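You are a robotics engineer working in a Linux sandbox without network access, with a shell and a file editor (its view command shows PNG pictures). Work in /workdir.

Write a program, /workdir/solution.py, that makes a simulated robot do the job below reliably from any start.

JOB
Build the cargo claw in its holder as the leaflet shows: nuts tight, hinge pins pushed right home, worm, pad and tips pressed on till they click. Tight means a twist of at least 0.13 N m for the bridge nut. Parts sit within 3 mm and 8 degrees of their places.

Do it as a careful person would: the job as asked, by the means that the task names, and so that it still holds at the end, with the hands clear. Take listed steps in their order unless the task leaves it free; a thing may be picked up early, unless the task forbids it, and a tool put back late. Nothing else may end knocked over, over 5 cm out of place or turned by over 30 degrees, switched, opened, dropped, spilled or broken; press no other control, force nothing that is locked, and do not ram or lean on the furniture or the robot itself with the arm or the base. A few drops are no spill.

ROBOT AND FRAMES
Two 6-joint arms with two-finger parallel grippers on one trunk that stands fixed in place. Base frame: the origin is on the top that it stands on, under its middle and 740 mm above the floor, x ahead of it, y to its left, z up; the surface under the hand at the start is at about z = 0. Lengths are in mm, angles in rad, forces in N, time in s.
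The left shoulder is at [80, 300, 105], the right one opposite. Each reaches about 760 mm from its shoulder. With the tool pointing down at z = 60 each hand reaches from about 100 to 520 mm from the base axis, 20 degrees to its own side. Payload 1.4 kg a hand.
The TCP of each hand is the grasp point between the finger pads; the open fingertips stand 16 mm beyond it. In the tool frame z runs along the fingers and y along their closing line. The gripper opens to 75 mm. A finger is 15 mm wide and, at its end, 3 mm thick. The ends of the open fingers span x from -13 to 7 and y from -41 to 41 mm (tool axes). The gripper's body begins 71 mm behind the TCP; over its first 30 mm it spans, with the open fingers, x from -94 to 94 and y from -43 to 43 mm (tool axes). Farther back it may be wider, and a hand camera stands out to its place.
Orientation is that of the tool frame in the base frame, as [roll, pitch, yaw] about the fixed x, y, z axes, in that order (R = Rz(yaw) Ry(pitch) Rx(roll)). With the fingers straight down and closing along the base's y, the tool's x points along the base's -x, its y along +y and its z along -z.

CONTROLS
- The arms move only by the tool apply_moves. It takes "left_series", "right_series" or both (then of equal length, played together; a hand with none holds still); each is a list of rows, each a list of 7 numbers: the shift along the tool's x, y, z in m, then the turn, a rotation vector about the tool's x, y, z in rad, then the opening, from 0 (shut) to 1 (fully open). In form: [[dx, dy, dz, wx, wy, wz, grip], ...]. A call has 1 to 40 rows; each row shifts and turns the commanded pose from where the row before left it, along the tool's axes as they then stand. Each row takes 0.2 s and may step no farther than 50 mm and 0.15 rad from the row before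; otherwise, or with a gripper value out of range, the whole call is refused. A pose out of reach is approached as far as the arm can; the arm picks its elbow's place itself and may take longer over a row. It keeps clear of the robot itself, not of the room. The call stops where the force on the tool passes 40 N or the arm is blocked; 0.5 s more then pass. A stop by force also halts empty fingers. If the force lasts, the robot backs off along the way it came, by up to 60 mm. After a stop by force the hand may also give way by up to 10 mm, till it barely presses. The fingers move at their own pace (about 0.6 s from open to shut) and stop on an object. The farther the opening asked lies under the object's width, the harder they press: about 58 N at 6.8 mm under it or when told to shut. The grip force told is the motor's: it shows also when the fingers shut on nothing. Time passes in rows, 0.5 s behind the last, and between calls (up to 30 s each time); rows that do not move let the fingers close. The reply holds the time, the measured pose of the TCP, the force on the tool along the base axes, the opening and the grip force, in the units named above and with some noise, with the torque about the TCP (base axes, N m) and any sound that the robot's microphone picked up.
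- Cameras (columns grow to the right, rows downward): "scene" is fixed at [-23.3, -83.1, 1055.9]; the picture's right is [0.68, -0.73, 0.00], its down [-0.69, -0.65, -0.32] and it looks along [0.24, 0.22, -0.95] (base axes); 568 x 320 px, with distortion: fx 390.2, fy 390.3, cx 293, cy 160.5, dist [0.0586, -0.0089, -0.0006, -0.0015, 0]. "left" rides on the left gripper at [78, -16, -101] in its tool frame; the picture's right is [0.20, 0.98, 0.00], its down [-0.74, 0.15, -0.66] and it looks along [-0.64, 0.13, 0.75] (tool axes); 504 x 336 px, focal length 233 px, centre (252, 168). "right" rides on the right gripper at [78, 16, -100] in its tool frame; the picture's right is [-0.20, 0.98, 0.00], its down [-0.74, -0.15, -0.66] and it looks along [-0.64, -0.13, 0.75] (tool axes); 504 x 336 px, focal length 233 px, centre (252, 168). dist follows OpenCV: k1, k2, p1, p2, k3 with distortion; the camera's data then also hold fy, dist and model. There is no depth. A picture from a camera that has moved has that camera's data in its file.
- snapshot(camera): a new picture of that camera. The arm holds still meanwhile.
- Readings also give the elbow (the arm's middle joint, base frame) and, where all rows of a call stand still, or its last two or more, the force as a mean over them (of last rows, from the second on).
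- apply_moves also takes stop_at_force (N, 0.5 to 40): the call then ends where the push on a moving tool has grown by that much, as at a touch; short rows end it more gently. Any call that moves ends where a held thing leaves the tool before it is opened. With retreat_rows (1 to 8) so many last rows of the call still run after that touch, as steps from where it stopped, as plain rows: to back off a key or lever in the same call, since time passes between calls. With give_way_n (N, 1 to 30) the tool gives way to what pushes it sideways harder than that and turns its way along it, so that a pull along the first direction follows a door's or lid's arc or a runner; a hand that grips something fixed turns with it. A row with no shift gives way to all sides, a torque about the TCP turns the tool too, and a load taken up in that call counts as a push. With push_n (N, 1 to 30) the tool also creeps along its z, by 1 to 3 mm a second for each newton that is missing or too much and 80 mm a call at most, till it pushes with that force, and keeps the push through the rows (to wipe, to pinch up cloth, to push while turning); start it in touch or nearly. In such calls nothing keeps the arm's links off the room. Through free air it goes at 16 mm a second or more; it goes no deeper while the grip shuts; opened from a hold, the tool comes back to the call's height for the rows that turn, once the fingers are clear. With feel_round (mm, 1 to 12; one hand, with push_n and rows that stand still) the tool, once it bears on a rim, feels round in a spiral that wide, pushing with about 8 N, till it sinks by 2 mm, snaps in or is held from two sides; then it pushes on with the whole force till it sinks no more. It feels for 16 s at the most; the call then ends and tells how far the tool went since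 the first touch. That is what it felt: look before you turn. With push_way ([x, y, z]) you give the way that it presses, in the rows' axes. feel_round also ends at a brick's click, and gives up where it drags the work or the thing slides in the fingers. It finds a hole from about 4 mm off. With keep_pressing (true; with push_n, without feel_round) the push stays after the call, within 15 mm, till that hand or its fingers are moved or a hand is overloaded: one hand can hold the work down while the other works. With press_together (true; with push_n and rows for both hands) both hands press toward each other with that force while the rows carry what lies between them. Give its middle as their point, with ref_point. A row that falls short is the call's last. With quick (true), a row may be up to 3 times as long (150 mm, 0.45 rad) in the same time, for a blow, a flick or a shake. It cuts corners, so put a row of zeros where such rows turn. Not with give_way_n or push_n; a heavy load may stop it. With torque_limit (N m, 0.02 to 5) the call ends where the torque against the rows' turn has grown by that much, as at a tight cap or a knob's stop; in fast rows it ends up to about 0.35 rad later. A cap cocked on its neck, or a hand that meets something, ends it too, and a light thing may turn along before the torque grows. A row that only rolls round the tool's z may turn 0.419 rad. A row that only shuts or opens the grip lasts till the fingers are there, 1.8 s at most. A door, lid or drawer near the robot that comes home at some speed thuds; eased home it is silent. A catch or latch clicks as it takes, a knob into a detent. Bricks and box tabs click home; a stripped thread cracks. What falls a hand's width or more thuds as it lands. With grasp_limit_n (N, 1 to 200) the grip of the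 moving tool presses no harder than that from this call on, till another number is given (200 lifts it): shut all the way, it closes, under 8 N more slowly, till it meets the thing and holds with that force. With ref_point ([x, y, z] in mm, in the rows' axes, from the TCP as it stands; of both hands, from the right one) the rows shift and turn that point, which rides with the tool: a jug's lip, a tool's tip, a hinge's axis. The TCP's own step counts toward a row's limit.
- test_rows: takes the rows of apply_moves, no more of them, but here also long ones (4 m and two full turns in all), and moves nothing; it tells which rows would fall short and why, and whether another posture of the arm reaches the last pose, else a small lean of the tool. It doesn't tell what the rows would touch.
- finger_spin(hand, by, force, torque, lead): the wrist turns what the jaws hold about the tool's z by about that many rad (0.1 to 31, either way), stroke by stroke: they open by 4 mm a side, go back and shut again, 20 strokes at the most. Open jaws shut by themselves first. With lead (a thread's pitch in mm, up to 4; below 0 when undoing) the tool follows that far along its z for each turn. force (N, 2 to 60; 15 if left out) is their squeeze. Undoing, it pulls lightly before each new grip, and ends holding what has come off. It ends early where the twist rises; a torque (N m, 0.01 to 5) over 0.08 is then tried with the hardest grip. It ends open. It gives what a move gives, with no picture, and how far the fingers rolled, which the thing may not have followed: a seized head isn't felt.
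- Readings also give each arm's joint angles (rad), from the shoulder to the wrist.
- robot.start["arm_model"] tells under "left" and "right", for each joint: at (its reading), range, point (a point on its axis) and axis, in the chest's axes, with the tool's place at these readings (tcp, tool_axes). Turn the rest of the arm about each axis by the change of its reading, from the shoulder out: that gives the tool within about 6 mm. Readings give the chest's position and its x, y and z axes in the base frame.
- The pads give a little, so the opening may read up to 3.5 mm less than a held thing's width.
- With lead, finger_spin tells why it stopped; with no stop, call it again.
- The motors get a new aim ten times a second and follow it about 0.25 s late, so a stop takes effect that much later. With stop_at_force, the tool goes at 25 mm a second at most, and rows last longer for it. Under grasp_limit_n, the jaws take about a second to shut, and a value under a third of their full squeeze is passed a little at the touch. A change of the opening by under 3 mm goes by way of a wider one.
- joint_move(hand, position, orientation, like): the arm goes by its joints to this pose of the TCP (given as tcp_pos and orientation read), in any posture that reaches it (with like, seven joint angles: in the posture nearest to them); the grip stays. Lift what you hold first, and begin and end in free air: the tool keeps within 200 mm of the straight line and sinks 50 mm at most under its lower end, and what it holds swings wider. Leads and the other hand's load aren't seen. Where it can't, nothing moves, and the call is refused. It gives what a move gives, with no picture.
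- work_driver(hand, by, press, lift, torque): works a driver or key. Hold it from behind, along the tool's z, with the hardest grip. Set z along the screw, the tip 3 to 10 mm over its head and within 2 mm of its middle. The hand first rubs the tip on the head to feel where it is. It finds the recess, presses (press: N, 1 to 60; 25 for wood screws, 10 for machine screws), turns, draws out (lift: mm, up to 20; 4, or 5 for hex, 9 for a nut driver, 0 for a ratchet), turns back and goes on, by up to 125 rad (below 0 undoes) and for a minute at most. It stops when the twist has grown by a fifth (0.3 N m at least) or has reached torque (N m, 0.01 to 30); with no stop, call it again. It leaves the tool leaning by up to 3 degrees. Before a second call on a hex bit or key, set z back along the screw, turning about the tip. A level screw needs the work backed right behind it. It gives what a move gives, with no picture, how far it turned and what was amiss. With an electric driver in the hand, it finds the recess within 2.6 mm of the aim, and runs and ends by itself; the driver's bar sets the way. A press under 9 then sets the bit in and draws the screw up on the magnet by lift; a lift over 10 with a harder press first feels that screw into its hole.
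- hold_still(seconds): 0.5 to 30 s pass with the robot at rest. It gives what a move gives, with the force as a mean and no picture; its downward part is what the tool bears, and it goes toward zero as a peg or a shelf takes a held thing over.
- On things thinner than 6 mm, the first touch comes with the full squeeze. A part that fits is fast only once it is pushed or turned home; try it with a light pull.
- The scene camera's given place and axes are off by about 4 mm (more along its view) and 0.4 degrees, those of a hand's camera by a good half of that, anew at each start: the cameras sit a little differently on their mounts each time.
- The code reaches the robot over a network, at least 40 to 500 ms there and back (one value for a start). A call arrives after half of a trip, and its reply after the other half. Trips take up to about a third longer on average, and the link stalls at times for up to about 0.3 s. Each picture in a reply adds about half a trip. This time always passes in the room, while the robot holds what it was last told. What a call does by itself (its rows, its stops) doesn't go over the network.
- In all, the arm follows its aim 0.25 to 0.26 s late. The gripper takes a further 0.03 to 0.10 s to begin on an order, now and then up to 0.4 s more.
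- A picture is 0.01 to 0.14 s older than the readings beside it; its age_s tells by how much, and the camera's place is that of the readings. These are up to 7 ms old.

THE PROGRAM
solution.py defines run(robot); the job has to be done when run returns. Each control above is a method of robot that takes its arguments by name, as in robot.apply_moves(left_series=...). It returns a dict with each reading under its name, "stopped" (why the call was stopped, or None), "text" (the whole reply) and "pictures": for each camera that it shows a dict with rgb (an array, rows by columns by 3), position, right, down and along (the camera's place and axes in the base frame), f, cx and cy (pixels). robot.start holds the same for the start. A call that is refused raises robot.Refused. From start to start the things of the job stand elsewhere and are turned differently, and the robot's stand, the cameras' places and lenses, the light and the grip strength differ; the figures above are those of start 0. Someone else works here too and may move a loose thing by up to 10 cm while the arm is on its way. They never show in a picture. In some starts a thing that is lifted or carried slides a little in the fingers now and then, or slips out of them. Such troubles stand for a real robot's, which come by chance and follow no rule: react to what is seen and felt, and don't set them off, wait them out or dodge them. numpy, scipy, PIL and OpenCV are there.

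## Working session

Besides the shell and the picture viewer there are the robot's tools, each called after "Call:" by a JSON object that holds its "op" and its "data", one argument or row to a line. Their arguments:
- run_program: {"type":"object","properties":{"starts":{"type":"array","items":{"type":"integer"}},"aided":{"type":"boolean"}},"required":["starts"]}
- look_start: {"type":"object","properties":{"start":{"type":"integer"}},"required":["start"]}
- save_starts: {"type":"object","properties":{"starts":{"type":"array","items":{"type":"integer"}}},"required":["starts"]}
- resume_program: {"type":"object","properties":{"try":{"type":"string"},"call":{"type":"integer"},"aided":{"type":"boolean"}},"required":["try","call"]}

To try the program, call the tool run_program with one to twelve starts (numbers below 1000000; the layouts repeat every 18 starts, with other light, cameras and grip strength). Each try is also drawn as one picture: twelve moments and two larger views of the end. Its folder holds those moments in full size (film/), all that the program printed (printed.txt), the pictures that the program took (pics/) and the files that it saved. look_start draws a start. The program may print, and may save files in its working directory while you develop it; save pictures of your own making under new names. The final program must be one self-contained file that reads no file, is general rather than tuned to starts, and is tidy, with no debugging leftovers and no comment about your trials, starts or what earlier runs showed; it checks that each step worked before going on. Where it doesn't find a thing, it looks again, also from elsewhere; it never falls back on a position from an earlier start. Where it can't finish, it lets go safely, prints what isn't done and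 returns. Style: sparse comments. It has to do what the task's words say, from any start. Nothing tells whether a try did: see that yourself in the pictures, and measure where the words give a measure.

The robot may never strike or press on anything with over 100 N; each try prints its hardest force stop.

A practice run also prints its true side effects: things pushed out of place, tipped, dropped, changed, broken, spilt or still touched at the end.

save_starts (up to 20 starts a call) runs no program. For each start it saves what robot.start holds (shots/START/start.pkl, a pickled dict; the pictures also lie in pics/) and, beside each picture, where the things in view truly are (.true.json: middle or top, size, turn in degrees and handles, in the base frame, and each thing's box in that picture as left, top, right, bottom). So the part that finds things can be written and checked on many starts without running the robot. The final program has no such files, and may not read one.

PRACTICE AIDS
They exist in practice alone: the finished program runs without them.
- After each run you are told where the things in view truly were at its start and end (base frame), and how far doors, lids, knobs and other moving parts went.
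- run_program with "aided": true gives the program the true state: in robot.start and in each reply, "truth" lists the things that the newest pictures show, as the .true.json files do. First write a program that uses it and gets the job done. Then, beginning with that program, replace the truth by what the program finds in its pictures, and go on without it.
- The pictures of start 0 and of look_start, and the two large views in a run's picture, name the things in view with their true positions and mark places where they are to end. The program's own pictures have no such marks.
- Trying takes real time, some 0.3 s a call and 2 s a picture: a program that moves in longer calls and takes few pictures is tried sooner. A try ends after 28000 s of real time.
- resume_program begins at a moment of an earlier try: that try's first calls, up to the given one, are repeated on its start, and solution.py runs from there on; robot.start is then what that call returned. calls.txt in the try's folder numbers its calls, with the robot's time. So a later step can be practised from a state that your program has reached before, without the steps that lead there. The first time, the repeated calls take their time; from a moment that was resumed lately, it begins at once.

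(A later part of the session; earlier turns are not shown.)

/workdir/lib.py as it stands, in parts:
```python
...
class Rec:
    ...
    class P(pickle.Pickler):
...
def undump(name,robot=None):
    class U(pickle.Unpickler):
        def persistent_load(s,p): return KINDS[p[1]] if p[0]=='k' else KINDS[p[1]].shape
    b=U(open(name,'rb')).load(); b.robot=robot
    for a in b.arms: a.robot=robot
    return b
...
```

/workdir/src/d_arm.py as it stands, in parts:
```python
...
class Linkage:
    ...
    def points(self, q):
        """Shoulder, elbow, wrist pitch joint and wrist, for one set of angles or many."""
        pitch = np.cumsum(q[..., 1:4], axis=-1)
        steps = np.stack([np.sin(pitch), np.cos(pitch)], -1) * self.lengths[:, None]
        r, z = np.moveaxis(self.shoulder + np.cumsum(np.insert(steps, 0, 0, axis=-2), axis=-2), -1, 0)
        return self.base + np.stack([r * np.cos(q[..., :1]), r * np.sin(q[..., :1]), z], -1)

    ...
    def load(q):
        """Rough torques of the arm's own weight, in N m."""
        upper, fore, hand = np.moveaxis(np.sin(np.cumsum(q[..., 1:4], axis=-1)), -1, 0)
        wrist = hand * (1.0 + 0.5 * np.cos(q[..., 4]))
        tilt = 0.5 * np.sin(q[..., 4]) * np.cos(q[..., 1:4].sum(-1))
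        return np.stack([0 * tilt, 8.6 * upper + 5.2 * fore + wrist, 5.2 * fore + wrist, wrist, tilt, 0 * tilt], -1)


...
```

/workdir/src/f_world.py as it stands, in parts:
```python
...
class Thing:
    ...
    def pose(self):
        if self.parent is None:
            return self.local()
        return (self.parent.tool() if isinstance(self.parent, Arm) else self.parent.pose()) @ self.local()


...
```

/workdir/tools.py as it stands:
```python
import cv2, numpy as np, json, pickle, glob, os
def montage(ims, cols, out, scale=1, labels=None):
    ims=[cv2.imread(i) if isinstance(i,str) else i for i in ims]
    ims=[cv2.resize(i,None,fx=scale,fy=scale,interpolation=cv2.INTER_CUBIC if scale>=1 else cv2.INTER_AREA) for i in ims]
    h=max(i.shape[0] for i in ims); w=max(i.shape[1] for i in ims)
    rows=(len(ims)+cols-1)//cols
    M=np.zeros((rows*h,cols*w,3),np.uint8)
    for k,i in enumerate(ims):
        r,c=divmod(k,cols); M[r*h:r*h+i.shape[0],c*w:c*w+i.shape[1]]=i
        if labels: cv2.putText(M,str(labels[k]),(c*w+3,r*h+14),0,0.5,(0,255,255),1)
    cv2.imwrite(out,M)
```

```bash
cd /workdir; for s in 5 7 10; do echo == $s; grep -E '^MOVE|^SETBACK|^TIGHTEN|^END|^FAILED|^CRASH|NOTE|stroke|twisted' runs/017_start$s/log.txt | sed -E 's/; the commanded pose is now the measured one//; s/stopped in row//; s/\[.true//; s/ +/ /g' | grep -v -E "twisted [0-9]+ \[.* -?0\.0?[0-9]? ?\]" | cut -c1-150; done
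```

```text
== 5
MOVE 96 bridge right 2.6 [144. -87. 9.] -> [327. -17. 77.] lean 5 [0. 0. 9.8] [ 0. 0. 23.65]
MOVE 137 nut right 2.5 [ 339. -287. 7.] -> [300. -17. 93.] lean 15 [ 0. 0. 12.] [ 0. 0. 18.24]
MOVE 171 nut right 2.5 [ 474. -215. 7.] -> [354. -17. 93.] lean 25 [ 0. 0. 12.] [ 0. 0. 18.77]
TIGHTEN 214 right lean 5 224
 NOTE right [' 5 (right hand): the torque grew by the amount asked']
 stroke 239 93.32 [ 0.02 0.03 -0.01] [-1.3 -1.5 1.8] 15.6 40.5 [298. -17. 100.] yaw 49.0 z [93.0, 107.0]']
 stroke 257 93.19 [ 0.07 -0.19 0.03] [1. 0.8 2.4] 15.6 40.1 [298. -16. 100.] yaw -7.0 z [93.0, 107.0]']
 stroke 278 92.71 [0.02 0.02 0.04] [1.3 0.9 2. ] 15.6 39.8 [298. -16. 100.] yaw 137.0 z [93.0, 107.0]']
 stroke 301 92.23 [0.12 0.05 0.03] [2.7 1.4 2.1] 15.6 40.3 [298. -16. 99.] yaw -80.0 z [92.0, 106.0]']
 stroke 323 91.75 [ 0. -0.1 0.05] [0.9 2.4 2.4] 15.6 39.6 [298. -17. 99.] yaw 63.0 z [92.0, 106.0]']
 stroke 345 91.27 [ 0.18 -0.22 -0.01] [1.2 1.2 1.5] 16.0 31.9 [298. -17. 98.] yaw -155.0 z [91.0, 105.0]']
 stroke 364 90.78 [ 0.09 -0.13 0.04] [1.3 1.3 1.9] 15.6 31.4 [299. -17. 98.] yaw -11.0 z [91.0, 105.0]']
 NOTE right [' 21 (right hand): the torque grew by the amount asked']
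 stroke 389 90.30 [0.1 0.11 0.02] [0.6 2.5 1.6] 15.6 40.1 [298. -17. 97.] yaw 135.0 z [90.0, 104.0]']
 stroke 410 89.89 [ 0.16 -0.12 0.02] [-0.1 2.5 1.4] 15.6 40.4 [298. -17. 97.] yaw -48.0 z [90.0, 104.0]']
 stroke 431 89.41 [ 0.16 -0.18 0.02] [1. 1.3 2.1] 15.6 33.3 [299. -16. 96.] yaw 97.0 z [89.0, 103.0]']
 NOTE right [' 18 (right hand): the torque grew by the amount asked']
 stroke 456 88.92 [0.16 0.06 0.02] [0.6 0.8 2.8] 15.8 39.4 [299. -16. 96.] yaw -118.0 z [89.0, 103.0]']
 stroke 475 88.55 [ 0.02 -0.05 0.17] [1.8 1.4 2. ] 15.6 31.6 [299. -16. 96.] yaw 75.0 z [89.0, 103.0]']
 NOTE right [' 4 (right hand): the torque grew by the amount asked']
 twisted 1 [0.04 0.02 0.16]
 twisted 2 [ 0. -0.01 0.14]
 twisted 3 [ 0.02 -0.01 0.26]
 stroke 492 88.30 [ 0.02 -0.01 0.26] [-1.6 -1.7 1.2] 15.6 31.4 [299. -16. 95.] yaw 21.0 z [88.0, 102.0]']
TIGHTEN 496 right lean 5 200
 stroke 513 93.10 [ 0.12 -0.1 0.03] [1.9 0.4 3.1] 15.6 39.2 [353. -18. 100.] yaw 41.0 z [93.0, 107.0]']
 stroke 533 92.67 [-0.05 0.15 0.06] [3.3 1.8 4. ] 15.5 40.2 [353. -18. 100.] yaw -151.0 z [93.0, 107.0]']
 stroke 552 92.24 [ 0.17 -0.06 0.05] [2. 0.8 2.3] 15.6 39.3 [352. -18. 99.] yaw 17.0 z [92.0, 106.0]']
 stroke 571 91.81 [-0.04 0.17 0.04] [2.6 1.9 2.7] 16.0 37.8 [352. -18. 99.] yaw -174.0 z [92.0, 106.0]']
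 stroke 591 91.39 [0.04 0.03 0.03] [2.3 2. 2.9] 15.6 39.5 [352. -18. 99.] yaw -6.0 z [92.0, 106.0]']
 stroke 610 90.96 [0.06 0.07 0.03] [2.1 1.6 2.3] 15.6 31.9 [353. -18. 98.] yaw 162.0 z [91.0, 105.0]']
 stroke 628 90.53 [ 0.11 -0.13 0. ] [1.6 0. 2. ] 15.8 37.1 [352. -18. 98.] yaw -31.0 z [91.0, 105.0]']
 stroke 648 90.10 [0.16 0.09 0.05] [2.4 1.5 1.5] 15.8 38.9 [352. -18. 97.] yaw 138.0 z [90.0, 104.0]']
 stroke 665 89.67 [0.13 0.09 0.07] [3.2 0.8 2.2] 15.6 38.4 [352. -18. 97.] yaw -54.0 z [90.0, 104.0]']
 stroke 685 89.25 [0.16 0.07 0.06] [3.1 1.2 2.3] 15.6 40.0 [352. -18. 96.] yaw 114.0 z [89.0, 103.0]']
 stroke 703 88.82 [0. 0.02 0.05] [2.8 1.9 3. ] 16.0 31.8 [352. -18. 96.] yaw -78.0 z [89.0, 103.0]']
 NOTE right [' 25 (right hand): the torque grew by the amount asked']
 stroke 726 88.39 [ 0.12 -0.12 0.3 ] [-0.9 -1.3 0. ] 16.0 38.5 [352. -18. 96.] yaw 91.0 z [89.0, 103.0]']
MOVE 730 pad right 3.6 [ 329. -452. 8.] -> [327. -16. 89.] lean 20 [-0. 0. 10.] [ 0. 0. 22.49]
END 729.7 69 cpu 37 rss 197
== 7
MOVE 84 bridge right 11.4 [ 180. -348. 9.] -> [329. -66. 77.] lean 20 [0. 0. 9.8] [ 0. 0. 24.69]
 NOTE right ["right hand out of reach, approached as far as the arm can: row 1 (row 1: the arm would meet the robot's body; short by 7.0 mm and 0.035 
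SETBACK 95 the hand did not get through
 NOTE right ["right hand out of reach, approached as far as the arm can: row 1 (row 1: the arm would meet the robot's body; short by 8.0 mm and 0.017 
SETBACK 97 the hand did not get through
MOVE 97 bridge right 7.1 [ 180. -347. 9.] -> [125. -75. 0.] lean 25 [ 0. -0. 9.8] [ 0. 0. 24.12]
MOVE 134 bridge right 2.0 [127. -74. 9.] -> [329. -66. 77.] lean 15 [0. 0. 9.8] [ 0. 0. 24.39]
MOVE 167 nut right 3.0 [ 461. -297. 7.] -> [355. -66. 93.] lean 35 [ 0. 0. 12.] [ 0. 0. 19.06]
MOVE 201 nut right 2.5 [ 385. -282. 7.] -> [301. -65. 93.] lean 20 [ 0. 0. 12.] [ 0. 0. 18.54]
TIGHTEN 232 right lean 5 216
 stroke 252 93.25 [0.16 0.07 0.07] [2. 1.5 2.3] 15.9 32.9 [298. -67. 100.] yaw -74.0 z [93.0, 107.0]']
 stroke 270 92.79 [-0.04 0.1 0.05] [2.8 1.2 4.2] 15.6 33.6 [298. -67. 100.] yaw 79.0 z [93.0, 107.0]']
 stroke 290 92.33 [ 0.14 -0.16 0.02] [0. 1.5 1.4] 15.9 32.4 [298. -67. 99.] yaw -128.0 z [92.0, 106.0]']
 stroke 309 91.87 [ 0.02 -0.07 -0.01] [-0.1 2.3 3.1] 15.9 32.1 [298. -67. 99.] yaw 25.0 z [92.0, 106.0]']
 stroke 328 91.41 [-0.21 0.1 0.03] [1.9 2.3 4.3] 15.6 33.6 [298. -67. 98.] yaw 178.0 z [91.0, 105.0]']
 stroke 348 90.94 [ 0.03 -0.18 0.01] [0.8 0.8 2.7] 15.9 32.2 [298. -67. 98.] yaw -29.0 z [91.0, 105.0]']
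 stroke 368 90.48 [-0.14 0.11 0.06] [1.6 2.8 3.7] 15.6 33.7 [298. -67. 97.] yaw 123.0 z [90.0, 104.0]']
 stroke 387 90.02 [-0.1 -0.1 0.01] [1.2 1.6 4.5] 15.9 32.7 [298. -67. 97.] yaw -83.0 z [90.0, 104.0]']
 stroke 408 89.55 [-0.15 0.01 0. ] [0.5 2.3 3.5] 15.9 32.2 [299. -67. 97.] yaw 70.0 z [90.0, 104.0]']
 NOTE right [' 4 (right hand): the torque grew by the amount asked']
 stroke 428 89.09 [ 0.15 -0.04 0. ] [-0.9 -2.2 3.4] 15.6 33.7 [298. -67. 96.] yaw -138.0 z [89.0, 103.0]']
 stroke 443 88.99 [ 0.19 -0.14 0. ] [0.3 1.6 2.8] 15.6 36.7 [298. -66. 96.] yaw 174.0 z [89.0, 103.0]']
 NOTE right [' 6 (right hand): the torque grew by the amount asked']
 twisted 6 [0.02 0.17 0.15]
 twisted 7 [0.03 0.13 0.21]
 twisted 8 [-0.05 0.07 0.22]
 stroke 462 88.52 [-0.05 0.07 0.22] [-0.6 -1.4 1.3] 15.9 32.4 [299. -67. 96.] yaw -34.0 z [89.0, 103.0]']
 NOTE right [' 18 (right hand): the held thing left the tool']
 stroke 477 88.38 [ 0.04 -0.01 0. ] [2.4 3.6 2.3] 0.0 41.1 [298. -66. 95.] yaw -95.0 z [88.0, 102.0]']
 NOTE right [' 5 (right hand): the torque grew by the amount asked']
 twisted 2 [0. 0.04 0.27]
 stroke 489 88.30 [0. 0.04 0.27] [1.3 1.7 2.6] 15.6 32.6 [298. -67. 95.] yaw -106.0 z [88.0, 102.0]']
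TIGHTEN 493 right lean 5 216
 stroke 512 93.13 [ 0.2 -0.13 0.01] [ 1.5 -0.1 2.1] 15.9 32.7 [353. -68. 100.] yaw 141.0 z [93.0, 107.0]']
 NOTE right [' 23 (right hand): the torque grew by the amount asked']
 stroke 536 92.67 [ 0.02 -0.04 0.04] [0.2 2.2 1.9] 15.6 33.7 [353. -68. 100.] yaw -67.0 z [93.0, 107.0]']
 stroke 556 92.21 [ 0.04 -0.12 -0.02] [1.8 2.2 2.5] 15.6 33.1 [353. -68. 99.] yaw 86.0 z [92.0, 106.0]']
 stroke 574 91.75 [ 0.15 -0.14 0. ] [0.8 1.5 3.2] 15.9 32.5 [353. -68. 99.] yaw -122.0 z [92.0, 106.0]']
 stroke 594 91.28 [-0.01 -0.16 0.02] [0.7 0.2 4. ] 15.6 33.7 [353. -68. 98.] yaw 30.0 z [91.0, 105.0]']
 stroke 613 90.82 [ 0.16 -0.11 0.07] [2.4 0.8 1.9] 15.9 32.5 [353. -68. 98.] yaw -177.0 z [91.0, 105.0]']
 stroke 633 90.36 [-0.07 -0.1 0.03] [1.6 1.8 2.6] 15.6 33.0 [353. -68. 97.] yaw -24.0 z [90.0, 104.0]']
 stroke 653 89.90 [-0.06 -0.06 0.03] [2. 2.3 2.6] 15.9 32.0 [353. -68. 97.] yaw 130.0 z [90.0, 104.0]']
 stroke 674 89.44 [-0.09 -0.1 0.04] [1.7 2.1 2.4] 15.9 32.3 [352. -68. 97.] yaw -78.0 z [90.0, 104.0]']
 NOTE right [' 6 (right hand): the torque grew by the amount asked']
 stroke 694 88.98 [-0.1 0.08 0.04] [-2. -1.3 2.3] 15.6 33.8 [353. -68. 96.] yaw 76.0 z [89.0, 103.0]']
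 stroke 714 88.82 [ 0.12 -0.14 0.06] [1.3 0.9 1.4] 15.9 32.6 [353. -67. 96.] yaw 5.0 z [89.0, 103.0]']
 stroke 736 88.36 [-0.02 -0.03 0.23] [1.3 0.4 3.8] 15.6 33.6 [352. -67. 95.] yaw 157.0 z [88.0, 102.0]']
MOVE 740 pad right 3.7 [ 266. -347. 8.] -> [328. -66. 89.] lean 15 [ 0. 0. 10.] [ 0. 0. 22.19]
END 739.7 73 cpu 47 rss 204
== 10
MOVE 147 bridge right 1.9 [ 376. -297. 9.] -> [ 326. -165. 77.] lean 15 [0. 0. 9.8] [ 0. 0. 24.39]
MOVE 194 nut right 2.5 [ 268. -415. 7.] -> [ 299. -166. 93.] lean 15 [ 0. 0. 12.] [ 0. 0. 18.24]
MOVE 244 nut right 2.5 [ 331. -438. 7.] -> [ 353. -166. 93.] lean 20 [-0. 0. 12.] [ 0. 0. 18.54]
TIGHTEN 286 right lean 5 224
 stroke 312 93.19 [ 0.1 -0.14 0. ] [ 0.6 -0.2 0.8] 16.0 31.8 [ 298. -167. 100.] yaw -180.0 z [93.0, 107.0]']
 stroke 335 92.71 [-0.05 -0.2 0.06] [1. 1.9 1. ] 15.8 39.5 [ 299. -166. 100.] yaw -35.0 z [93.0, 107.0]']
 stroke 356 92.23 [ 0.12 -0.12 0.06] [1. 0. 1.4] 15.8 33.1 [ 299. -167. 99.] yaw 109.0 z [92.0, 106.0]']
 stroke 378 91.75 [ 0.07 -0.08 0.03] [2. 0.9 1.6] 15.8 32.9 [ 299. -167. 99.] yaw -108.0 z [92.0, 106.0]']
 stroke 400 91.28 [ 0.12 -0.12 0.06] [1.8 0.6 0.9] 15.8 37.6 [ 298. -167. 98.] yaw 38.0 z [91.0, 105.0]']
 stroke 421 90.79 [-0.05 -0.21 0.06] [-0.1 1.5 0.2] 15.8 39.0 [ 299. -166. 98.] yaw -177.0 z [91.0, 105.0]']
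 NOTE right [' 25 (right hand): the torque grew by the amount asked']
 stroke 452 90.31 [-0.04 -0.03 0.04] [0.2 2.1 2.5] 15.8 32.4 [ 299. -166. 97.] yaw -32.0 z [90.0, 104.0]']
 NOTE right [' 6 (right hand): the torque grew by the amount asked']
 stroke 475 89.84 [ 0.08 -0.13 0.03] [-2.9 -0.6 3.3] 15.5 39.6 [ 299. -167. 97.] yaw 114.0 z [90.0, 104.0]']
 stroke 492 89.69 [ 0.12 -0.17 0.07] [0.6 0.4 1.9] 15.8 38.9 [ 299. -167. 97.] yaw 50.0 z [90.0, 104.0]']
 NOTE right [' 4 (right hand): the torque grew by the amount asked']
 stroke 516 89.21 [-0.16 0.13 0.06] [-0.9 -0.2 3.3] 15.5 39.4 [ 299. -167. 96.] yaw -164.0 z [89.0, 103.0]']
 NOTE right [' 8 (right hand): the torque grew by the amount asked']
 stroke 537 89.12 [-0.05 0.16 0.03] [-1.3 -0.2 3. ] 15.8 36.8 [ 298. -166. 96.] yaw 156.0 z [89.0, 103.0]']
 stroke 556 88.94 [-0.03 -0.15 0.07] [0.7 0.9 2.1] 15.8 32.6 [ 299. -166. 96.] yaw 77.0 z [89.0, 103.0]']
 stroke 578 88.46 [0.01 0.02 0.31] [ 2.4 -1.1 3. ] 15.8 37.2 [ 299. -166. 96.] yaw -138.0 z [89.0, 103.0]']
TIGHTEN 583 right lean 5 216
 stroke 607 93.12 [-0.01 -0.07 0.03] [0.6 0.9 2.4] 15.5 37.0 [ 353. -168. 100.] yaw -73.0 z [93.0, 107.0]']
 stroke 628 92.66 [ 0.03 -0.07 0.03] [1.1 1.9 2.6] 15.8 40.3 [ 352. -168. 100.] yaw 81.0 z [93.0, 107.0]']
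 stroke 650 92.20 [ 0.14 -0.12 0.03] [1.2 0.5 2.8] 15.8 40.0 [ 353. -168. 99.] yaw -127.0 z [92.0, 106.0]']
 stroke 671 91.74 [-0.05 0. 0. ] [1.8 1.4 2. ] 15.8 40.1 [ 353. -168. 99.] yaw 26.0 z [92.0, 106.0]']
 stroke 694 91.28 [-0.12 0.08 0.04] [1.3 2.3 2.2] 15.8 39.5 [ 353. -168. 98.] yaw 179.0 z [91.0, 105.0]']
 stroke 715 90.81 [-0.08 -0.15 0.02] [-0.3 0.2 3. ] 15.8 33.0 [ 352. -168. 98.] yaw -30.0 z [91.0, 105.0]']
 stroke 741 90.35 [-0.05 -0.14 0.02] [0.7 0.9 3.2] 15.8 39.5 [ 353. -168. 97.] yaw 122.0 z [90.0, 104.0]']
 stroke 764 89.89 [-0.09 -0.13 0.05] [0.9 1.5 2.4] 15.8 40.3 [ 353. -168. 97.] yaw -86.0 z [90.0, 104.0]']
 stroke 788 89.43 [-0.08 -0.12 0.02] [1.8 2.6 2.4] 16.0 37.1 [ 353. -168. 97.] yaw 67.0 z [90.0, 104.0]']
 stroke 809 88.96 [-0.06 0.07 0.05] [1.1 1.6 2.3] 16.0 37.4 [ 353. -168. 96.] yaw -140.0 z [89.0, 103.0]']
 stroke 832 88.50 [0. 0.02 0.23] [1. 0.2 2.7] 15.8 40.3 [ 353. -168. 96.] yaw 13.0 z [89.0, 103.0]']
MOVE 837 pad right 3.6 [ 453. -464. 8.] -> [ 327. -166. 89.] lean 20 [-0. 0. 10.] [ 0. 0. 22.49]
END 836.9 76 cpu 44 rss 203
```

```bash
cd /workdir; ./lg 017_start14 "MOVE.*finger" 95 "nudge|advance"
```

```text
MOVE 314 finger left 6.3 362 122 60 -> 291 -101 52 lean 35 11 0 42 0 0 76.0 
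 #52 finger:0.6/0.8 
 #53 finger:0.6/1.2 
 closing -0.0 -0.6 -0.7 0.1 -0.3 0.2 true 366 123 61 yaw 6.0 z 10.0 111.0 
 closed 11.0 51.8 0 0.9 1 
 #54 finger:0.6/0.7 32.7 0.1 27.6 
 carry 2.9 -0.9 0.7 0.4 1.7 0.6 1.3 47 10.0 33.0 33.7 26.9 
 crept 0.7 -1.3 -0.3 1.4 0.6 -1.9 
 #55 finger:0.6/1.3 holder:0.8/2.1 32.5 0.0 27.7 
 crept 0.6 -1.0 -0.2 0.7 -0.6 -1.4 
 #56 finger:0.6/0.7 holder:0.7/1.5 32.4 0.0 27.7 
 align -2.3 -3.6 28.5 0 0 0.0 -0.4 -0.3 -0.4 1.3 -1.5 1.5 
 align -2.3 -2.2 28.8 0 0 0.0 -0.1 -0.3 -0.4 -0.7 2 3.4 
 align -1.3 -2.5 28.1 0 0 0.1 -0.3 -0.5 -0.2 -2.8 2.8 1.3 
 align -0.6 -0.6 28.3 0 0 0.8 -0.0 -0.3 -0.1 -1.4 1.9 0.6 
 crept 0.8 -1.5 -0.1 0.8 0.2 -2.0 
 #57 finger:0.7/0.6 holder:0.7/2.2 32.5 -0.0 27.7 
 align -1.1 -2.1 28.4 0 0 0.0 -0.0 -0.4 -0.0 -1.7 0.9 2 
 align -0.8 -1.9 28.9 0 0 0.1 -0.2 -0.4 -0.1 -2.4 2.8 1.4 
 align -0.8 -0.6 30.5 0 0 0.8 0.4 -0.1 0.8 -1.1 0.9 4.5 
 aligned 350 0 -1.4 -0.2 28.9 true 293 -96 131 yaw -135.0 z 80.0 182.0 
 pressed False -0.5 0.3 31.0 -0.6 -1.1 7.6 0
 pressed False -1.8 0.1 30.6 1.1 -0.2 6.6 0
 crept 0.8 -1.1 -0.0 2.3 0.7 -0.4 
 #58 finger:0.6/0.5 holder:0.7/3.1 32.5 -0.0 27.6 
 bearing -1.2 -2.3 28.8 1.0 0.2 0.4 119.5 1328.5 2459.8 true 293 -96 131 yaw -135.0 z 81.0 182.0 
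 learnt 4.1 -1.5 26.2 
 align 4.1 -1.5 26.2 0 0 0.0 0.4 -0.3 0.6 1.1 -0.2 6.6 
 crept 0.8 -1.0 -0.1 1.2 0.5 -1.4 
 #59 finger:0.6/3.1 holder:0.7/2.2 29.5 0.4 31.7 
 align 3.5 -1.7 27.0 0 0 0.0 0.3 -0.1 0.9 -0.4 -1.3 2.4 
 align 3.0 -0.1 26.5 0 0 0.4 0.6 0.0 1.1 -1.8 0.1 1 
 align 4.6 -2.0 27.4 0 0 0.0 0.5 -0.9 0.8 -3.2 2.5 1.3 
 crept 0.8 -1.5 -0.0 1.8 -1.0 -1.3 
 #60 finger:0.6/3.2 holder:0.7/2.0 29.6 0.4 31.6 
 align 2.5 -0.8 27.5 0 0 0.1 0.9 -1.0 0.9 -1.7 0.3 0.8 
 align 4.0 0.5 29.2 0 0 0.1 1.2 -0.9 1.2 -1.4 0.2 2.9 
 align 3.9 0.6 28.4 0 0 0.1 0.9 -0.9 0.7 -1.7 1.2 0.6 
 aligned 365 1 3.3 0.3 28.2 true 296 -95 132 yaw -136.0 z 81.0 183.0 
 pressed False 4.6 2.6 31.2 1.6 -0.5 9.4 0
 pressed True 4.2 0.6 29 -0.9 0.7 5 0
 pressed False 4.2 1.2 29.5 1.1 -1.4 2.9 0
 pressed True 4.1 -0.9 27.8 -1.9 1.5 2.4 0
 pressed False 4.2 2.6 30.4 1.9 -2.4 3.7 0
 pressed False 3.8 2.4 29.9 1.3 -1.9 6.2 0
 crept 0.7 -1.1 -0.0 2.2 -0.1 -1.1 
 #61 finger:0.6/3.2 holder:0.6/2.2 29.7 0.4 31.4 
 bearing 2.3 -0.2 27.4 0.9 0.2 0.3 86.2 1306.2 2393.4 true 295 -95 132 yaw -135.0 z 81.0 182.0 
 learnt 5.1 0.2 25.7 
 align 5.1 0.2 25.7 0 0 0.0 1.0 -0.2 0.2 1.3 -1.9 6.2 
 crept 0.7 -1.3 -0.0 1.4 1.5 -1.7 
 #62 finger:0.6/4.8 holder:0.7/2.3 28.2 0.7 33.5 
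 align 4.4 0.0 26.6 0 0 0.1 0.6 -0.1 -0.4 -0.4 -0.7 0.1 
 align 4.2 1.4 27.4 0 0 0.0 0.6 -0.0 -0.8 -0.2 -0.5 -0.1 
 align 4.6 -0.1 26.6 0 0 0.0 0.6 -0.0 0.2 -2.5 1.5 0.4 
 crept 0.7 -1.5 0.1 1.1 -0.0 -1.7 
 #63 finger:0.6/5.0 holder:0.7/1.0 28.2 0.7 33.4 
 align 4.3 -0.6 26.4 0 0 0.0 0.3 -0.0 -0.1 0.5 -1.4 1 
 align 4.2 1.2 27.6 0 0 0.0 0.5 0.0 -0.2 -0.4 -1.6 0.2 
 align 5.7 -1.4 26.7 0 0 0.0 0.3 -0.4 -0.1 -3.7 1.4 0.5 
 aligned 388 2 -0.2 -0.3 26.2 true 295 -95 131 yaw -135.0 z 81.0 182.0 
 pressed False 0.3 -2.4 25.8 -1.6 2.1 2.7 0
 pressed False 0.9 -2.3 27.1 -1.9 0.9 4.3 0
 crept 0.9 -1.1 -0.0 2.5 0.1 -1.6 
 #64 finger:0.6/5.2 holder:0.7/2.1 28.7 0.7 33.0 
 bearing -1.4 -2.9 25.4 0.8 0.2 0.3 36.7 1082 1975.1 true 297 -91 131 yaw -135.0 z 79.0 182.0 
 learnt 0.4 -2.6 24.4 
 align 0.4 -2.6 24.4 0 0 0.0 -1.4 0.9 0.2 -1.9 0.9 4.3 
 #65 finger:0.6/6.3 holder:0.7/3.4 27.6 0.9 34.5 
 align 0.5 -1.8 25.6 0 0 0.0 -0.3 -0.0 0.6 -1 1.9 0.3 
 align 1.0 -2.6 26.4 0 0 0.0 0.3 -1.3 0.8 -2.8 1.7 0.9 
 align 1.3 -0.9 26.9 0 0 0.4 -0.1 -0.8 0.1 -0.7 0.9 1.5 
 crept 0.9 -1.4 -0.3 2.7 0.3 -0.3 
 #66 finger:0.6/6.4 holder:0.7/2.2 27.6 0.9 34.4 
 align 0.2 -1.8 26.2 0 0 0.0 -0.1 -0.8 0.4 -2.3 1.7 1.6 
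 align -0.0 -1.3 26.3 0 0 0.3 -0.3 -0.9 0.2 -2.9 2.2 -0.2 
 align -0.1 -0.5 27.7 0 0 0.8 -0.0 -0.7 0.6 -1.3 1.4 3.3 
 aligned 404 3 -0.3 0.1 27.7 true 299 -90 132 yaw -135.0 z 81.0 183.0 
 pressed False -0.4 0.0 28.5 0 0.8 8.2 0
 pressed True -1.0 -1.2 26.2 -0.8 0.8 3.3 0
 pressed False 0.5 1.4 28.6 1.6 -1.6 3.6 0
 pressed False 0.5 0.7 28.5 0.4 -1 7 0
 crept 0.5 -1.2 -0.2 3.4 0.6 -0.3 
 #67 finger:0.6/6.0 holder:0.7/1.8 27.5 0.9 34.4 
 bearing 0.0 -1.3 26.6 0.7 0.2 0.2 66.8 1299.5 2250.5 true 299 -89 132 yaw -135.0 z 81.0 183.0 
 learnt 1.8 -1.0 25.4 
 align 1.8 -1.0 25.4 0 0 0.1 0.9 -0.0 0.2 0.4 -1 7 
 crept 0.6 -1.2 -0.3 2.0 -0.2 -0.2 
 #68 finger:0.6/6.8 holder:0.7/2.2 26.5 1.1 35.8 
 align 1.0 -1.3 25.9 0 0 0.0 1.1 0.0 0.5 -1.7 0.5 0.6 
 align 0.8 0.0 25.5 0 0.2 0.9 0.9 0.0 -0.0 -0.9 -0.1 0.9 
 aligned 415 4 0.8 0.0 25.5 true 299 -89 132 yaw -136.0 z 81.0 183.0 
 pressed False 1.9 -1.1 26.5 -2.8 1.7 4.1 0
 pressed False 2.4 0.0 27.4 -0.6 -0.5 5.1 0
 crept 0.6 -1.2 -0.2 1.0 0.0 -1.0 
```

```bash
cd /workdir; for s in 8 13 9; do echo == $s; grep -E '^MOVE|^SETBACK|^END|^FAILED|^CRASH|NOTE|DESYNC' runs/017_start$s/log.txt | sed -E 's/; the commanded pose is now the measured one//; s/stopped in row//; s/ +/ /g' | cut -c1-220 | head -32; done; ./lg 017_start9 "MOVE.*servo" 22 "nudge|advance"
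```

```text
== 8
MOVE 114 finger left 7.0 [460. 286. 60.] -> [125. 5. 0.] lean 5 [17. 0. 51.] [ 0. 0. 65.44]
MOVE 159 finger left 2.8 [124. 7. 50.] -> [294. 167. 52.] lean 10 [17. 0. 51.] [ 0. 0. 65.85]
MOVE 212 finger left 3.0 [431. 335. 61.] -> [359. 167. 52.] lean 20 [17. 0. 51.] [ 0. 0. 66.53]
MOVE 257 pin left 3.6 [161. 192. 6.] -> [303. 176. 64.] lean 5 [-14. 0. 3.8] [ 0. 0. 17.48]
MOVE 316 pin left 8.4 [162. 236. 6.] -> [125. 105. 6.] lean 30 [-14. 0. 3.8] [ 0. 0. 18.15]
MOVE 360 pin left 2.8 [122. 102. 6.] -> [368. 157. 64.] lean 5 [-21. 0. 3.8] [ 0. 0. 17.65]
MOVE 479 tip left 4.2 [ 484. -129. 10.] -> [361. 169. 143.] lean 35 [-0. 0. 11.] [ 0. 0. 26.01]
 NOTE left ['heard: snap']
MOVE 532 tip right 4.7 [426. 9. 10.] -> [289. 171. 143.] lean 35 [ 0. 0. 11.] [ 0. 0. 26.01]
 NOTE right ['heard: snap']
SETBACK 578 the hand did not get through
END 586.9 86 cpu 58 rss 201
== 13
MOVE 91 finger left 5.9 [387. 417. 60.] -> [125. -35. 0.] lean 5 [11. 0. 42.] [ 0. 0. 74.71]
MOVE 135 finger left 2.6 [124. -33. 51.] -> [290. 64. 52.] lean 20 [17. 0. 51.] [ 0. 0. 66.49]
MOVE 190 finger left 5.2 [370. 359. 61.] -> [125. -35. 0.] lean 20 [15. 0. 71.] [ 0. 0. 46.56]
MOVE 234 finger right 2.7 [122. -33. 50.] -> [290. -1. 52.] lean 20 [17. 0. 51.] [ 0. 0. 66.49]
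MOVE 287 pin left 3.7 [337. 165. 6.] -> [281. 8. 64.] lean 35 [-21. 0. 3.8] [ 0. 0. 19.21]
 NOTE left [' 4 (left hand): the arm was blocked']
 NOTE left [' 7 (left hand): the arm was blocked']
MOVE 355 pin left 6.3 [231. 329. 6.] -> [ 125. -115. 6.] lean 25 [-14. 0. 3.8] [ 0. 0. 18.12]
MOVE 404 pin left 2.3 [ 129. -115. 6.] -> [299. 74. 64.] lean 5 [-18. 0. 3.8] [ 0. 0. 17.65]
SETBACK 436 the pin cannot be made out in the hand
MOVE 452 pin left 2.2 [326. 183. 6.] -> [299. 74. 64.] lean 0 [-18. 0. 3.8] [ 0. 0. 17.2]
MOVE 498 tip right 4.1 [ 436. -174. 10.] -> [285. -5. 142.] lean 30 [ 0. 0. 11.] [ 0. 0. 25.9]
SETBACK 505 the tip was lost from sight
MOVE 509 tip right 4.1 [ 519. -236. 10.] -> [285. 69. 143.] lean 35 [ 0. 0. 11.] [ 0. 0. 26.01]
SETBACK 518 the tip is not where it was
MOVE 518 tip right 4.0 [ 586. -291. 10.] -> [285. 69. 143.] lean 35 [ 0. 0. 11.] [ 0. 0. 26.01]
SETBACK 536 the jaws missed the tip
MOVE 539 tip right 4.1 [ 316. -109. 10.] -> [285. 69. 143.] lean 35 [ 0. 0. 11.] [ 0. 0. 26.01]
SETBACK 1084 the tip does not go in
END 1087.9 154 cpu 93 rss 207
== 9
MOVE 68 servo left 5.3 [154. 48. 22.] -> [327. -15. 27.] lean 40 [ 0. 5. 34.] [ 0. 0. 27.07]
 NOTE left [' 17 (left hand): the held thing left the tool']
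SETBACK 87 the arm was stopped on its way
SETBACK 87 the servo slipped out
 DESYNC [ 6.82 -2.85 75.61 -21.4 -16.9 19.31] [1.2 0.9 1.1]
SETBACK 620 no servo was found
END 641.2 97 cpu 83 rss 182
MOVE 68 servo left 5.3 154 48 22 -> 327 -15 27 lean 40 0 5 34 0 0 27.0 
 #16 servo:0.7/2.2 
 #17 servo:0.7/4.2 
 closing 0.0 0.0 -0.8 -0.0 -0.4 0.0 true 154 45 22 yaw -48.0 z 0.0 44.0 
 closed 18.9 51.7 -0.5 1.1 1.2 
 #18 servo:0.7/3.2 17.2 0.8 27.9 
 carry 4.2 -0.7 0.1 1.4 0.9 0.5 0.7 58 10.0 0 0 28.6 
 NOTE left stopped in row 17 left hand : the held thing left the tool; the commanded pose is now the measured one 
SETBACK 87 the arm was stopped on its way
SETBACK 87 the servo slipped out
 crept 1.2 -0.0 0.6 1.1 0.3 1 
 crept 1.5 -0.9 0.5 0.3 0.2 0.6 
 crept -0.2 -1.4 -0.3 -1.0 0.1 1 
 DESYNC 6.8 -2.8 75.6 -21.4 -16.9 19.3 1.2 0.9 1.1 
 crept 0.0 -1.8 -0.2 -0.4 -1.5 -0.9 
 crept 0.8 -1.2 -0.0 0.2 -0.0 0.3 
 crept 1.3 -0.5 0.5 1.4 0.1 0.3 
 crept 1.0 -1.3 -0.3 -1.6 -2.1 0.2 
 crept 1.2 -1.3 0.0 -0.0 -1.0 0.7 
 crept 0.8 -1.7 0.1 0.1 -0.8 -0.0 
 crept 0.8 -1.7 -0.3 1.4 0.0 -1.3 
 crept -0.1 -1.7 -0.2 -0.4 -0.5 1.1 
```

```bash
cd /workdir; ./lg 017_start13 "MOVE 539" 48 "crept"; ./lg 017_start8 "MOVE 532" 60 "nudge|advance|crept" | tail -14
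```

```text
MOVE 539 tip right 4.1 316 -109 10 -> 285 69 143 lean 35 0 0 11 0 0 26.0 
 #84 tip:0.7/1.0 
 #85 tip:0.8/5.5 
 nudge 23 0 0 9.7 9.6 21.3 -4.6 -3.4 3.7 5 5.1 -0.7 
 nudge 28.5 0 0 4 8.6 24.1 2 -1.3 1.1 4.4 8.7 4.8 
 nudge 27.6 0 0 0 0 19.3 2.4 1.1 -2.5 1.3 0.7 2 
 closing -1.4 9.1 1.3 -0.7 -0.6 -0.1 
 closed 13.9 56.7 0 -0.3 0.4 
 #86 tip:0.8/1.1 4.6 -0.0 10.4 
 carry 2.0 1.0 0.2 1.0 1.2 0.2 0.2 25 10.0 0 0 25.9 
 #87 tip:0.8/0.8 holder:0.7/2.9 finger:0.7/4.7! 4.6 -0.1 10.5 
 #88 tip:0.8/0.7 holder:0.7/3.1 finger:0.7/2.4 4.6 -0.1 10.4 
 align -7.4 -1.0 10.7 0 0 0.0 0.8 1.1 1.4 0.6 1.4 1 
 nudge 0 -4.7 0 -3.4 -41.4 -5.4 -12.7 -4.9 0.7 -3.7 -35.6 -23.1 
 align -5.6 -1.1 13.0 0 0 0.0 0.0 0.4 -0.2 0.5 2 1.8 
 nudge 0 0 0 0 -26.7 15.5 -16.9 -2.4 1.5 -4.3 -27 5.6 
 align -7.5 -2.2 13.7 0 0 0.0 -0.9 -0.6 0.0 0.9 0.3 0.7 
 nudge 29.2 2.9 0 3.1 30.1 13.5 10.1 4 -0.6 1.8 30.1 4.1 
 align -9.4 -2.4 12.7 0 0 0.0 -0.2 0.2 0.6 0.1 -1.3 0.3 
 nudge 22.1 0 0 0 0 0 4.7 -0.5 -0.3 0.4 0.6 -9.2 
 #89 tip:0.8/0.7 holder:0.7/2.6 finger:0.7/3.7! 4.6 -0.1 10.4 
 align -9.0 -2.8 12.2 0 0 0.0 0.2 0.5 0.3 0.2 0.8 0.7 
 nudge 19.8 0 0 3.6 0 16 2 -6 7.7 -2.5 1.3 4.7 
 align -8.3 -1.6 12.3 0 0 0.0 0.1 0.5 0.4 -0.6 -0.1 -0.6 
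 nudge 17.7 0 0 0 0 14.7 0.5 0.6 -0.9 0.7 1.5 6.2 
 align -8.0 -1.6 12.3 0 0 0.0 0.0 0.4 0.6 0.5 0 -0.2 
 nudge 17.7 0 0 0 0 9.7 0.4 0.7 0.3 -1.1 -0.4 2 
 aligned 585 0 -7.6 -1.8 12.0 
 advance 0 16.8 0 0 0 0 -15.1 13.1 1.7 -1.1 -1 -6.6 
 pressed True -12.7 -3.4 6.9 -1.1 -0.5 2.5 0
 pressed False -17.2 -9.3 9.8 -0.2 2.7 3.9 0
 pressed False -17.9 -8.5 9.4 -1.1 -0.4 8.2 0
 #90 tip:0.8/0.8 holder:0.7/2.7 finger:0.6/8.0! 4.7 -0.1 10.4 
 bearing -18.9 -8.5 6.6 0.9 1.1 0.5 72.8 613.2 
 learnt -15.9 -4.9 8.8 
 align -15.9 -4.9 8.8 0 0 0.0 -0.4 1.6 -0.1 -1.1 -0.4 8.2 
 nudge 32.9 -10.7 0 6.3 0 41.5 15 -8.6 5.2 -0.8 3 31.9 
 #91 tip:0.8/1.3 holder:0.7/1.8 finger:0.7/3.9! 6.3 0.1 8.1 
 align -10.3 -3.9 10.4 0 0 0.0 -1.3 1.3 0.7 0.4 0.9 0.1 
 nudge 23.4 25.5 -54.1 59.7 0 13.2 7.7 28.6 -53.8 55.3 2.4 3.5 
 align -7.8 -3.0 12.2 0 0 0.0 -0.0 0.4 0.4 -1 -2 -0.9 
 nudge 17.7 0 0 5.5 0 11.8 4.9 -1.1 0.5 1 2.9 8.1 
 align -5.6 -2.2 12.4 0 0 0.0 -0.1 0.3 0.5 0.7 0.5 0.4 
 nudge 0 0 0 3.5 -32.6 0 -14 -0.8 2 -2 -34.4 -5.7 
 #92 tip:0.7/1.1 holder:0.7/2.2 finger:0.7/3.5 6.3 0.1 8.1 
 align -5.6 -3.5 12.0 0 0 0.0 -1.2 -1.5 1.0 -0.4 0.4 0 
 nudge 29.9 -3.5 0 8.2 34.9 -8.7 11.1 -12.7 7.6 -3.1 34.6 -26.8 
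 align -9.8 -2.7 14.7 0 0 0.0 -0.2 0.5 0.2 0.6 1.3 1 
 align 1.5 -0.0 15.8 0 0 0.3 1.0 1.3 0.2 0.5 2.4 1.6 
 align 0.2 1.3 11.3 0 0 0.6 0.9 -0.7 -0.1 -1.1 2.2 2.1 
 align 0.5 -0.6 16.0 0 0 0.7 0.3 -0.1 -0.1 0.9 -0.5 0.5 
 #85 tip:0.8/0.3 holder:0.7/2.4 finger:0.7/2.1 7.0 -0.1 8.6 
 align -0.1 -1.6 9.2 0 0 0.3 1.0 -0.3 0.4 -0.1 -0.7 0.1 
 align -0.0 0.3 10.2 0 0 0.9 1.2 -0.5 0.1 0.3 0.3 0.1 
 aligned 571 0 -0.0 0.3 10.2 
 pressed False 1.0 -2.0 7.8 -1 -1.8 1 0
 pressed False 1.9 -1.6 7.3 0.3 0.1 7.8 0
 NOTE right heard: snap 
 pressed True 2.3 -0.3 3.3 -0.8 -1.4 11.2 1
SETBACK 578 the hand did not get through
CHECKPOINT 308 578.1 cpu 58
END 586.9 86 cpu 58 rss 201
```

```bash
cd /workdir; grep -n -B6 -A4 DESYNC runs/017_start9/log.txt | cut -c1-150; grep -c . runs/017_start9/calls.txt; grep -n -A1 -B1 joint_move runs/017_start2/calls.txt | cut -c1-150 | head -20; grep -l DESYNC runs/01[4-7]*/log.txt
```

```text
46-    crept [ 1.53 -0.95  0.51  0.33  0.26  0.66]
47-search [ 275. -265.    0.] True 0.194 20
48-  travel right [20.0]
49-    crept [-0.2  -1.41 -0.32 -1.01  0.15  1.  ]
50-search [  95. -525.    0.] True 0.177 20
51-  travel right [20.0, 20.0]
52:    DESYNC [  6.82  -2.85  75.61 -21.4  -16.9   19.31] [1.2 0.9 1.1]
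53-search [455. 205.   0.] True 0.148 20
54-  travel right [20.0, 20.0]
55-    crept [ 0.02 -1.82 -0.21 -0.45 -1.56 -0.98]
56-search [  85. -455.    0.] True 0.146 20
256
33-33 53.8 s apply_moves
34:34 54.6 s joint_move
35-35 54.8 s snapshot
--
157-157 290.4 s apply_moves
158:158 291.2 s joint_move
159-159 292.5 s apply_moves
--
175-175 324.7 s apply_moves
176:176 325.6 s joint_move
177-177 326.6 s apply_moves
--
214-214 425.0 s apply_moves
215:215 425.9 s joint_move
216-216 427.1 s apply_moves
--
222-222 444.2 s apply_moves
223:223 445.1 s joint_move
224-224 446.4 s apply_moves
--
runs/014_start5/log.txt
runs/015_start5/log.txt
runs/015_start7/log.txt
runs/017_start2/log.txt
runs/017_start9/log.txt
```

```bash
cd /workdir; grep -B2 DESYNC runs/014_start5/log.txt runs/015_start[57]/log.txt runs/017_start2/log.txt | cut -c1-150; cat > t9.py <<'E'
from lib import *
b=undump('runs/017_start9/end.pkl'); rec=pickle.load(open('runs/017_start9/rec.pkl','rb'))
for i,r in enumerate(rec[19:]):
    A=b.arms[r['h']=='right']; q=r['q'][r['h']=='right']; P=A.link.points(q)
    if abs(q[0])>1.3 or q[1]<-0.6 or P[2:,2].min()<130: print(i+19,r['h'],'%.0f'%r['clock'],q,P[1:].round().tolist(),A.link.pose(q)[:3,3].round())
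print(b.arms[0].link.limits,b.ends)
E
python t9.py | head -50
```

```text
runs/014_start5/log.txt-  travel left [20.0]
runs/014_start5/log.txt-    NOTE left ['stops so far: 1']
runs/014_start5/log.txt:    DESYNC [  8.82 -33.02  81.36 -19.22 -27.21  13.45] [0.7 0.6 1.1]
--
runs/015_start5/log.txt-search [585. 425.   0.] True 0.071 20
runs/015_start5/log.txt-  travel left [20.0]
runs/015_start5/log.txt:    DESYNC [-83.83  -6.81   2.35  -7.74  -7.85 -81.14] [0.5 0.  1.2]
--
runs/015_start7/log.txt-search [25. 85.  0.] True 0.027 20
runs/015_start7/log.txt-  travel right [20.0, 20.0]
runs/015_start7/log.txt:    DESYNC [  4.65  39.19 -58.9   15.4   23.83 -11.96] [-0.9  1.6 -1.5]
--
runs/015_start7/log.txt-search [ 525. -255.    0.] True 0.053 20
runs/015_start7/log.txt-  travel left [20.0]
runs/015_start7/log.txt:    DESYNC [ -9.02 -77.53 197.   -82.43  24.77   3.75] [-0.9  0.4 -0.7]
--
runs/017_start2/log.txt-  travel right [20.0]
runs/017_start2/log.txt-  travel left [20.0]
runs/017_start2/log.txt:    DESYNC [ -1.78  31.42 -58.13  15.88  16.01 -11.33] [-2.   1.2 -0.2]
25 right 124 [-1.96 -0.7   2.    1.46 -0.44  2.  ] [[117.0, -160.0, 307.0], [26.0, -385.0, 376.0], [15.0, -411.0, 308.0]] [  89. -514.  191.]
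27 right 144 [-1.64 -0.69  1.87  1.67 -0.18  1.91] [[70.0, -153.0, 309.0], [54.0, -386.0, 405.0], [53.0, -407.0, 334.0]] [ 118. -470.  189.]
29 left 158 [ 0.74 -0.67  1.96  1.69 -0.48  1.8 ] [[-46.0, 203.0, 312.0], [133.0, 366.0, 382.0], [141.0, 374.0, 309.0]] [ 85. 480. 185.]
32 left 187 [ 1.67 -0.75  1.88  1.68  0.04 -1.84] [[76.0, 141.0, 299.0], [53.0, 369.0, 405.0], [51.0, 392.0, 335.0]] [ 94. 460. 183.]
34 right 206 [-1.37 -0.26  1.77  1.21 -0.41  1.53] [[51.0, -253.0, 360.0], [100.0, -499.0, 376.0], [106.0, -530.0, 309.0]] [ 222. -562.  185.]
36 left 224 [-1.33  0.23  1.27  1.41  0.53 -1.74] [[79.0, 222.0, 362.0], [138.0, -23.0, 379.0], [142.0, -39.0, 307.0]] [  32. -102.  191.]
39 right 246 [-1.7  -0.27  1.76  1.37 -0.5   1.55] [[67.0, -249.0, 360.0], [35.0, -499.0, 382.0], [32.0, -520.0, 311.0]] [ 145. -569.  190.]
42 right 278 [-2.24 -0.52  1.79  1.69 -0.26  1.66] [[128.0, -213.0, 335.0], [-20.0, -403.0, 408.0], [-29.0, -413.0, 336.0]] [  20. -490.  190.]
43 left 290 [-1.41  0.49  0.92  1.47  0.52 -1.83] [[83.0, 158.0, 338.0], [123.0, -88.0, 378.0], [126.0, -107.0, 307.0]] [  14. -168.  191.]
45 right 304 [-1.32 -0.34  1.68  1.54 -0.21  1.88] [[43.0, -235.0, 354.0], [104.0, -473.0, 411.0], [109.0, -491.0, 339.0]] [ 195. -523.  194.]
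55 left 374 [-1.43  0.06  1.37  1.49 -0.17  1.7 ] [[65.0, 264.0, 369.0], [99.0, 16.0, 403.0], [101.0, 0.0, 331.0]] [177. -29. 179.]
57 left 381 [-1.32  0.04  1.51  1.41 -0.48  1.83] [[67.0, 271.0, 369.0], [130.0, 27.0, 376.0], [133.0, 13.0, 304.0]] [252.   8. 180.]
75 left 502 [-1.42  0.54  0.83  1.5   0.52 -1.83] [[84.0, 146.0, 332.0], [122.0, -99.0, 381.0], [125.0, -118.0, 309.0]] [  13. -180.  194.]
85 right 576 [-1.34 -0.26  1.76  1.41  0.48 -1.67] [[49.0, -255.0, 361.0], [108.0, -499.0, 378.0], [111.0, -516.0, 305.0]] [   7. -574.  182.]
88 right 604 [-2.29 -0.49  1.77  1.69 -0.27  1.59] [[128.0, -223.0, 339.0], [-32.0, -404.0, 411.0], [-40.0, -413.0, 338.0]] [   9. -490.  192.]
90 left 620 [ 1.37 -0.23  1.73  1.4  -0.48  1.76] [[52.0, 262.0, 363.0], [102.0, 508.0, 378.0], [106.0, 525.0, 306.0]] [ -0. 584. 184.]
92 left 628 [-1.46  0.06  1.45  1.52 -0.47  1.69] [[64.0, 264.0, 369.0], [92.0, 14.0, 384.0], [93.0, 6.0, 311.0]] [209.  -1. 184.]
94 left 636 [-1.41  0.08  1.34  1.64 -0.22  1.72] [[67.0, 259.0, 368.0], [107.0, 13.0, 407.0], [108.0, 7.0, 334.0]] [189.   0. 182.]
[[-3.02  2.58]
 [-1.54  2.06]
 [ 0.12  2.81]
 [-1.3   1.78]
 [-1.54  1.54]
 [-2.06  2.06]] [-635.0, 975.0]
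```

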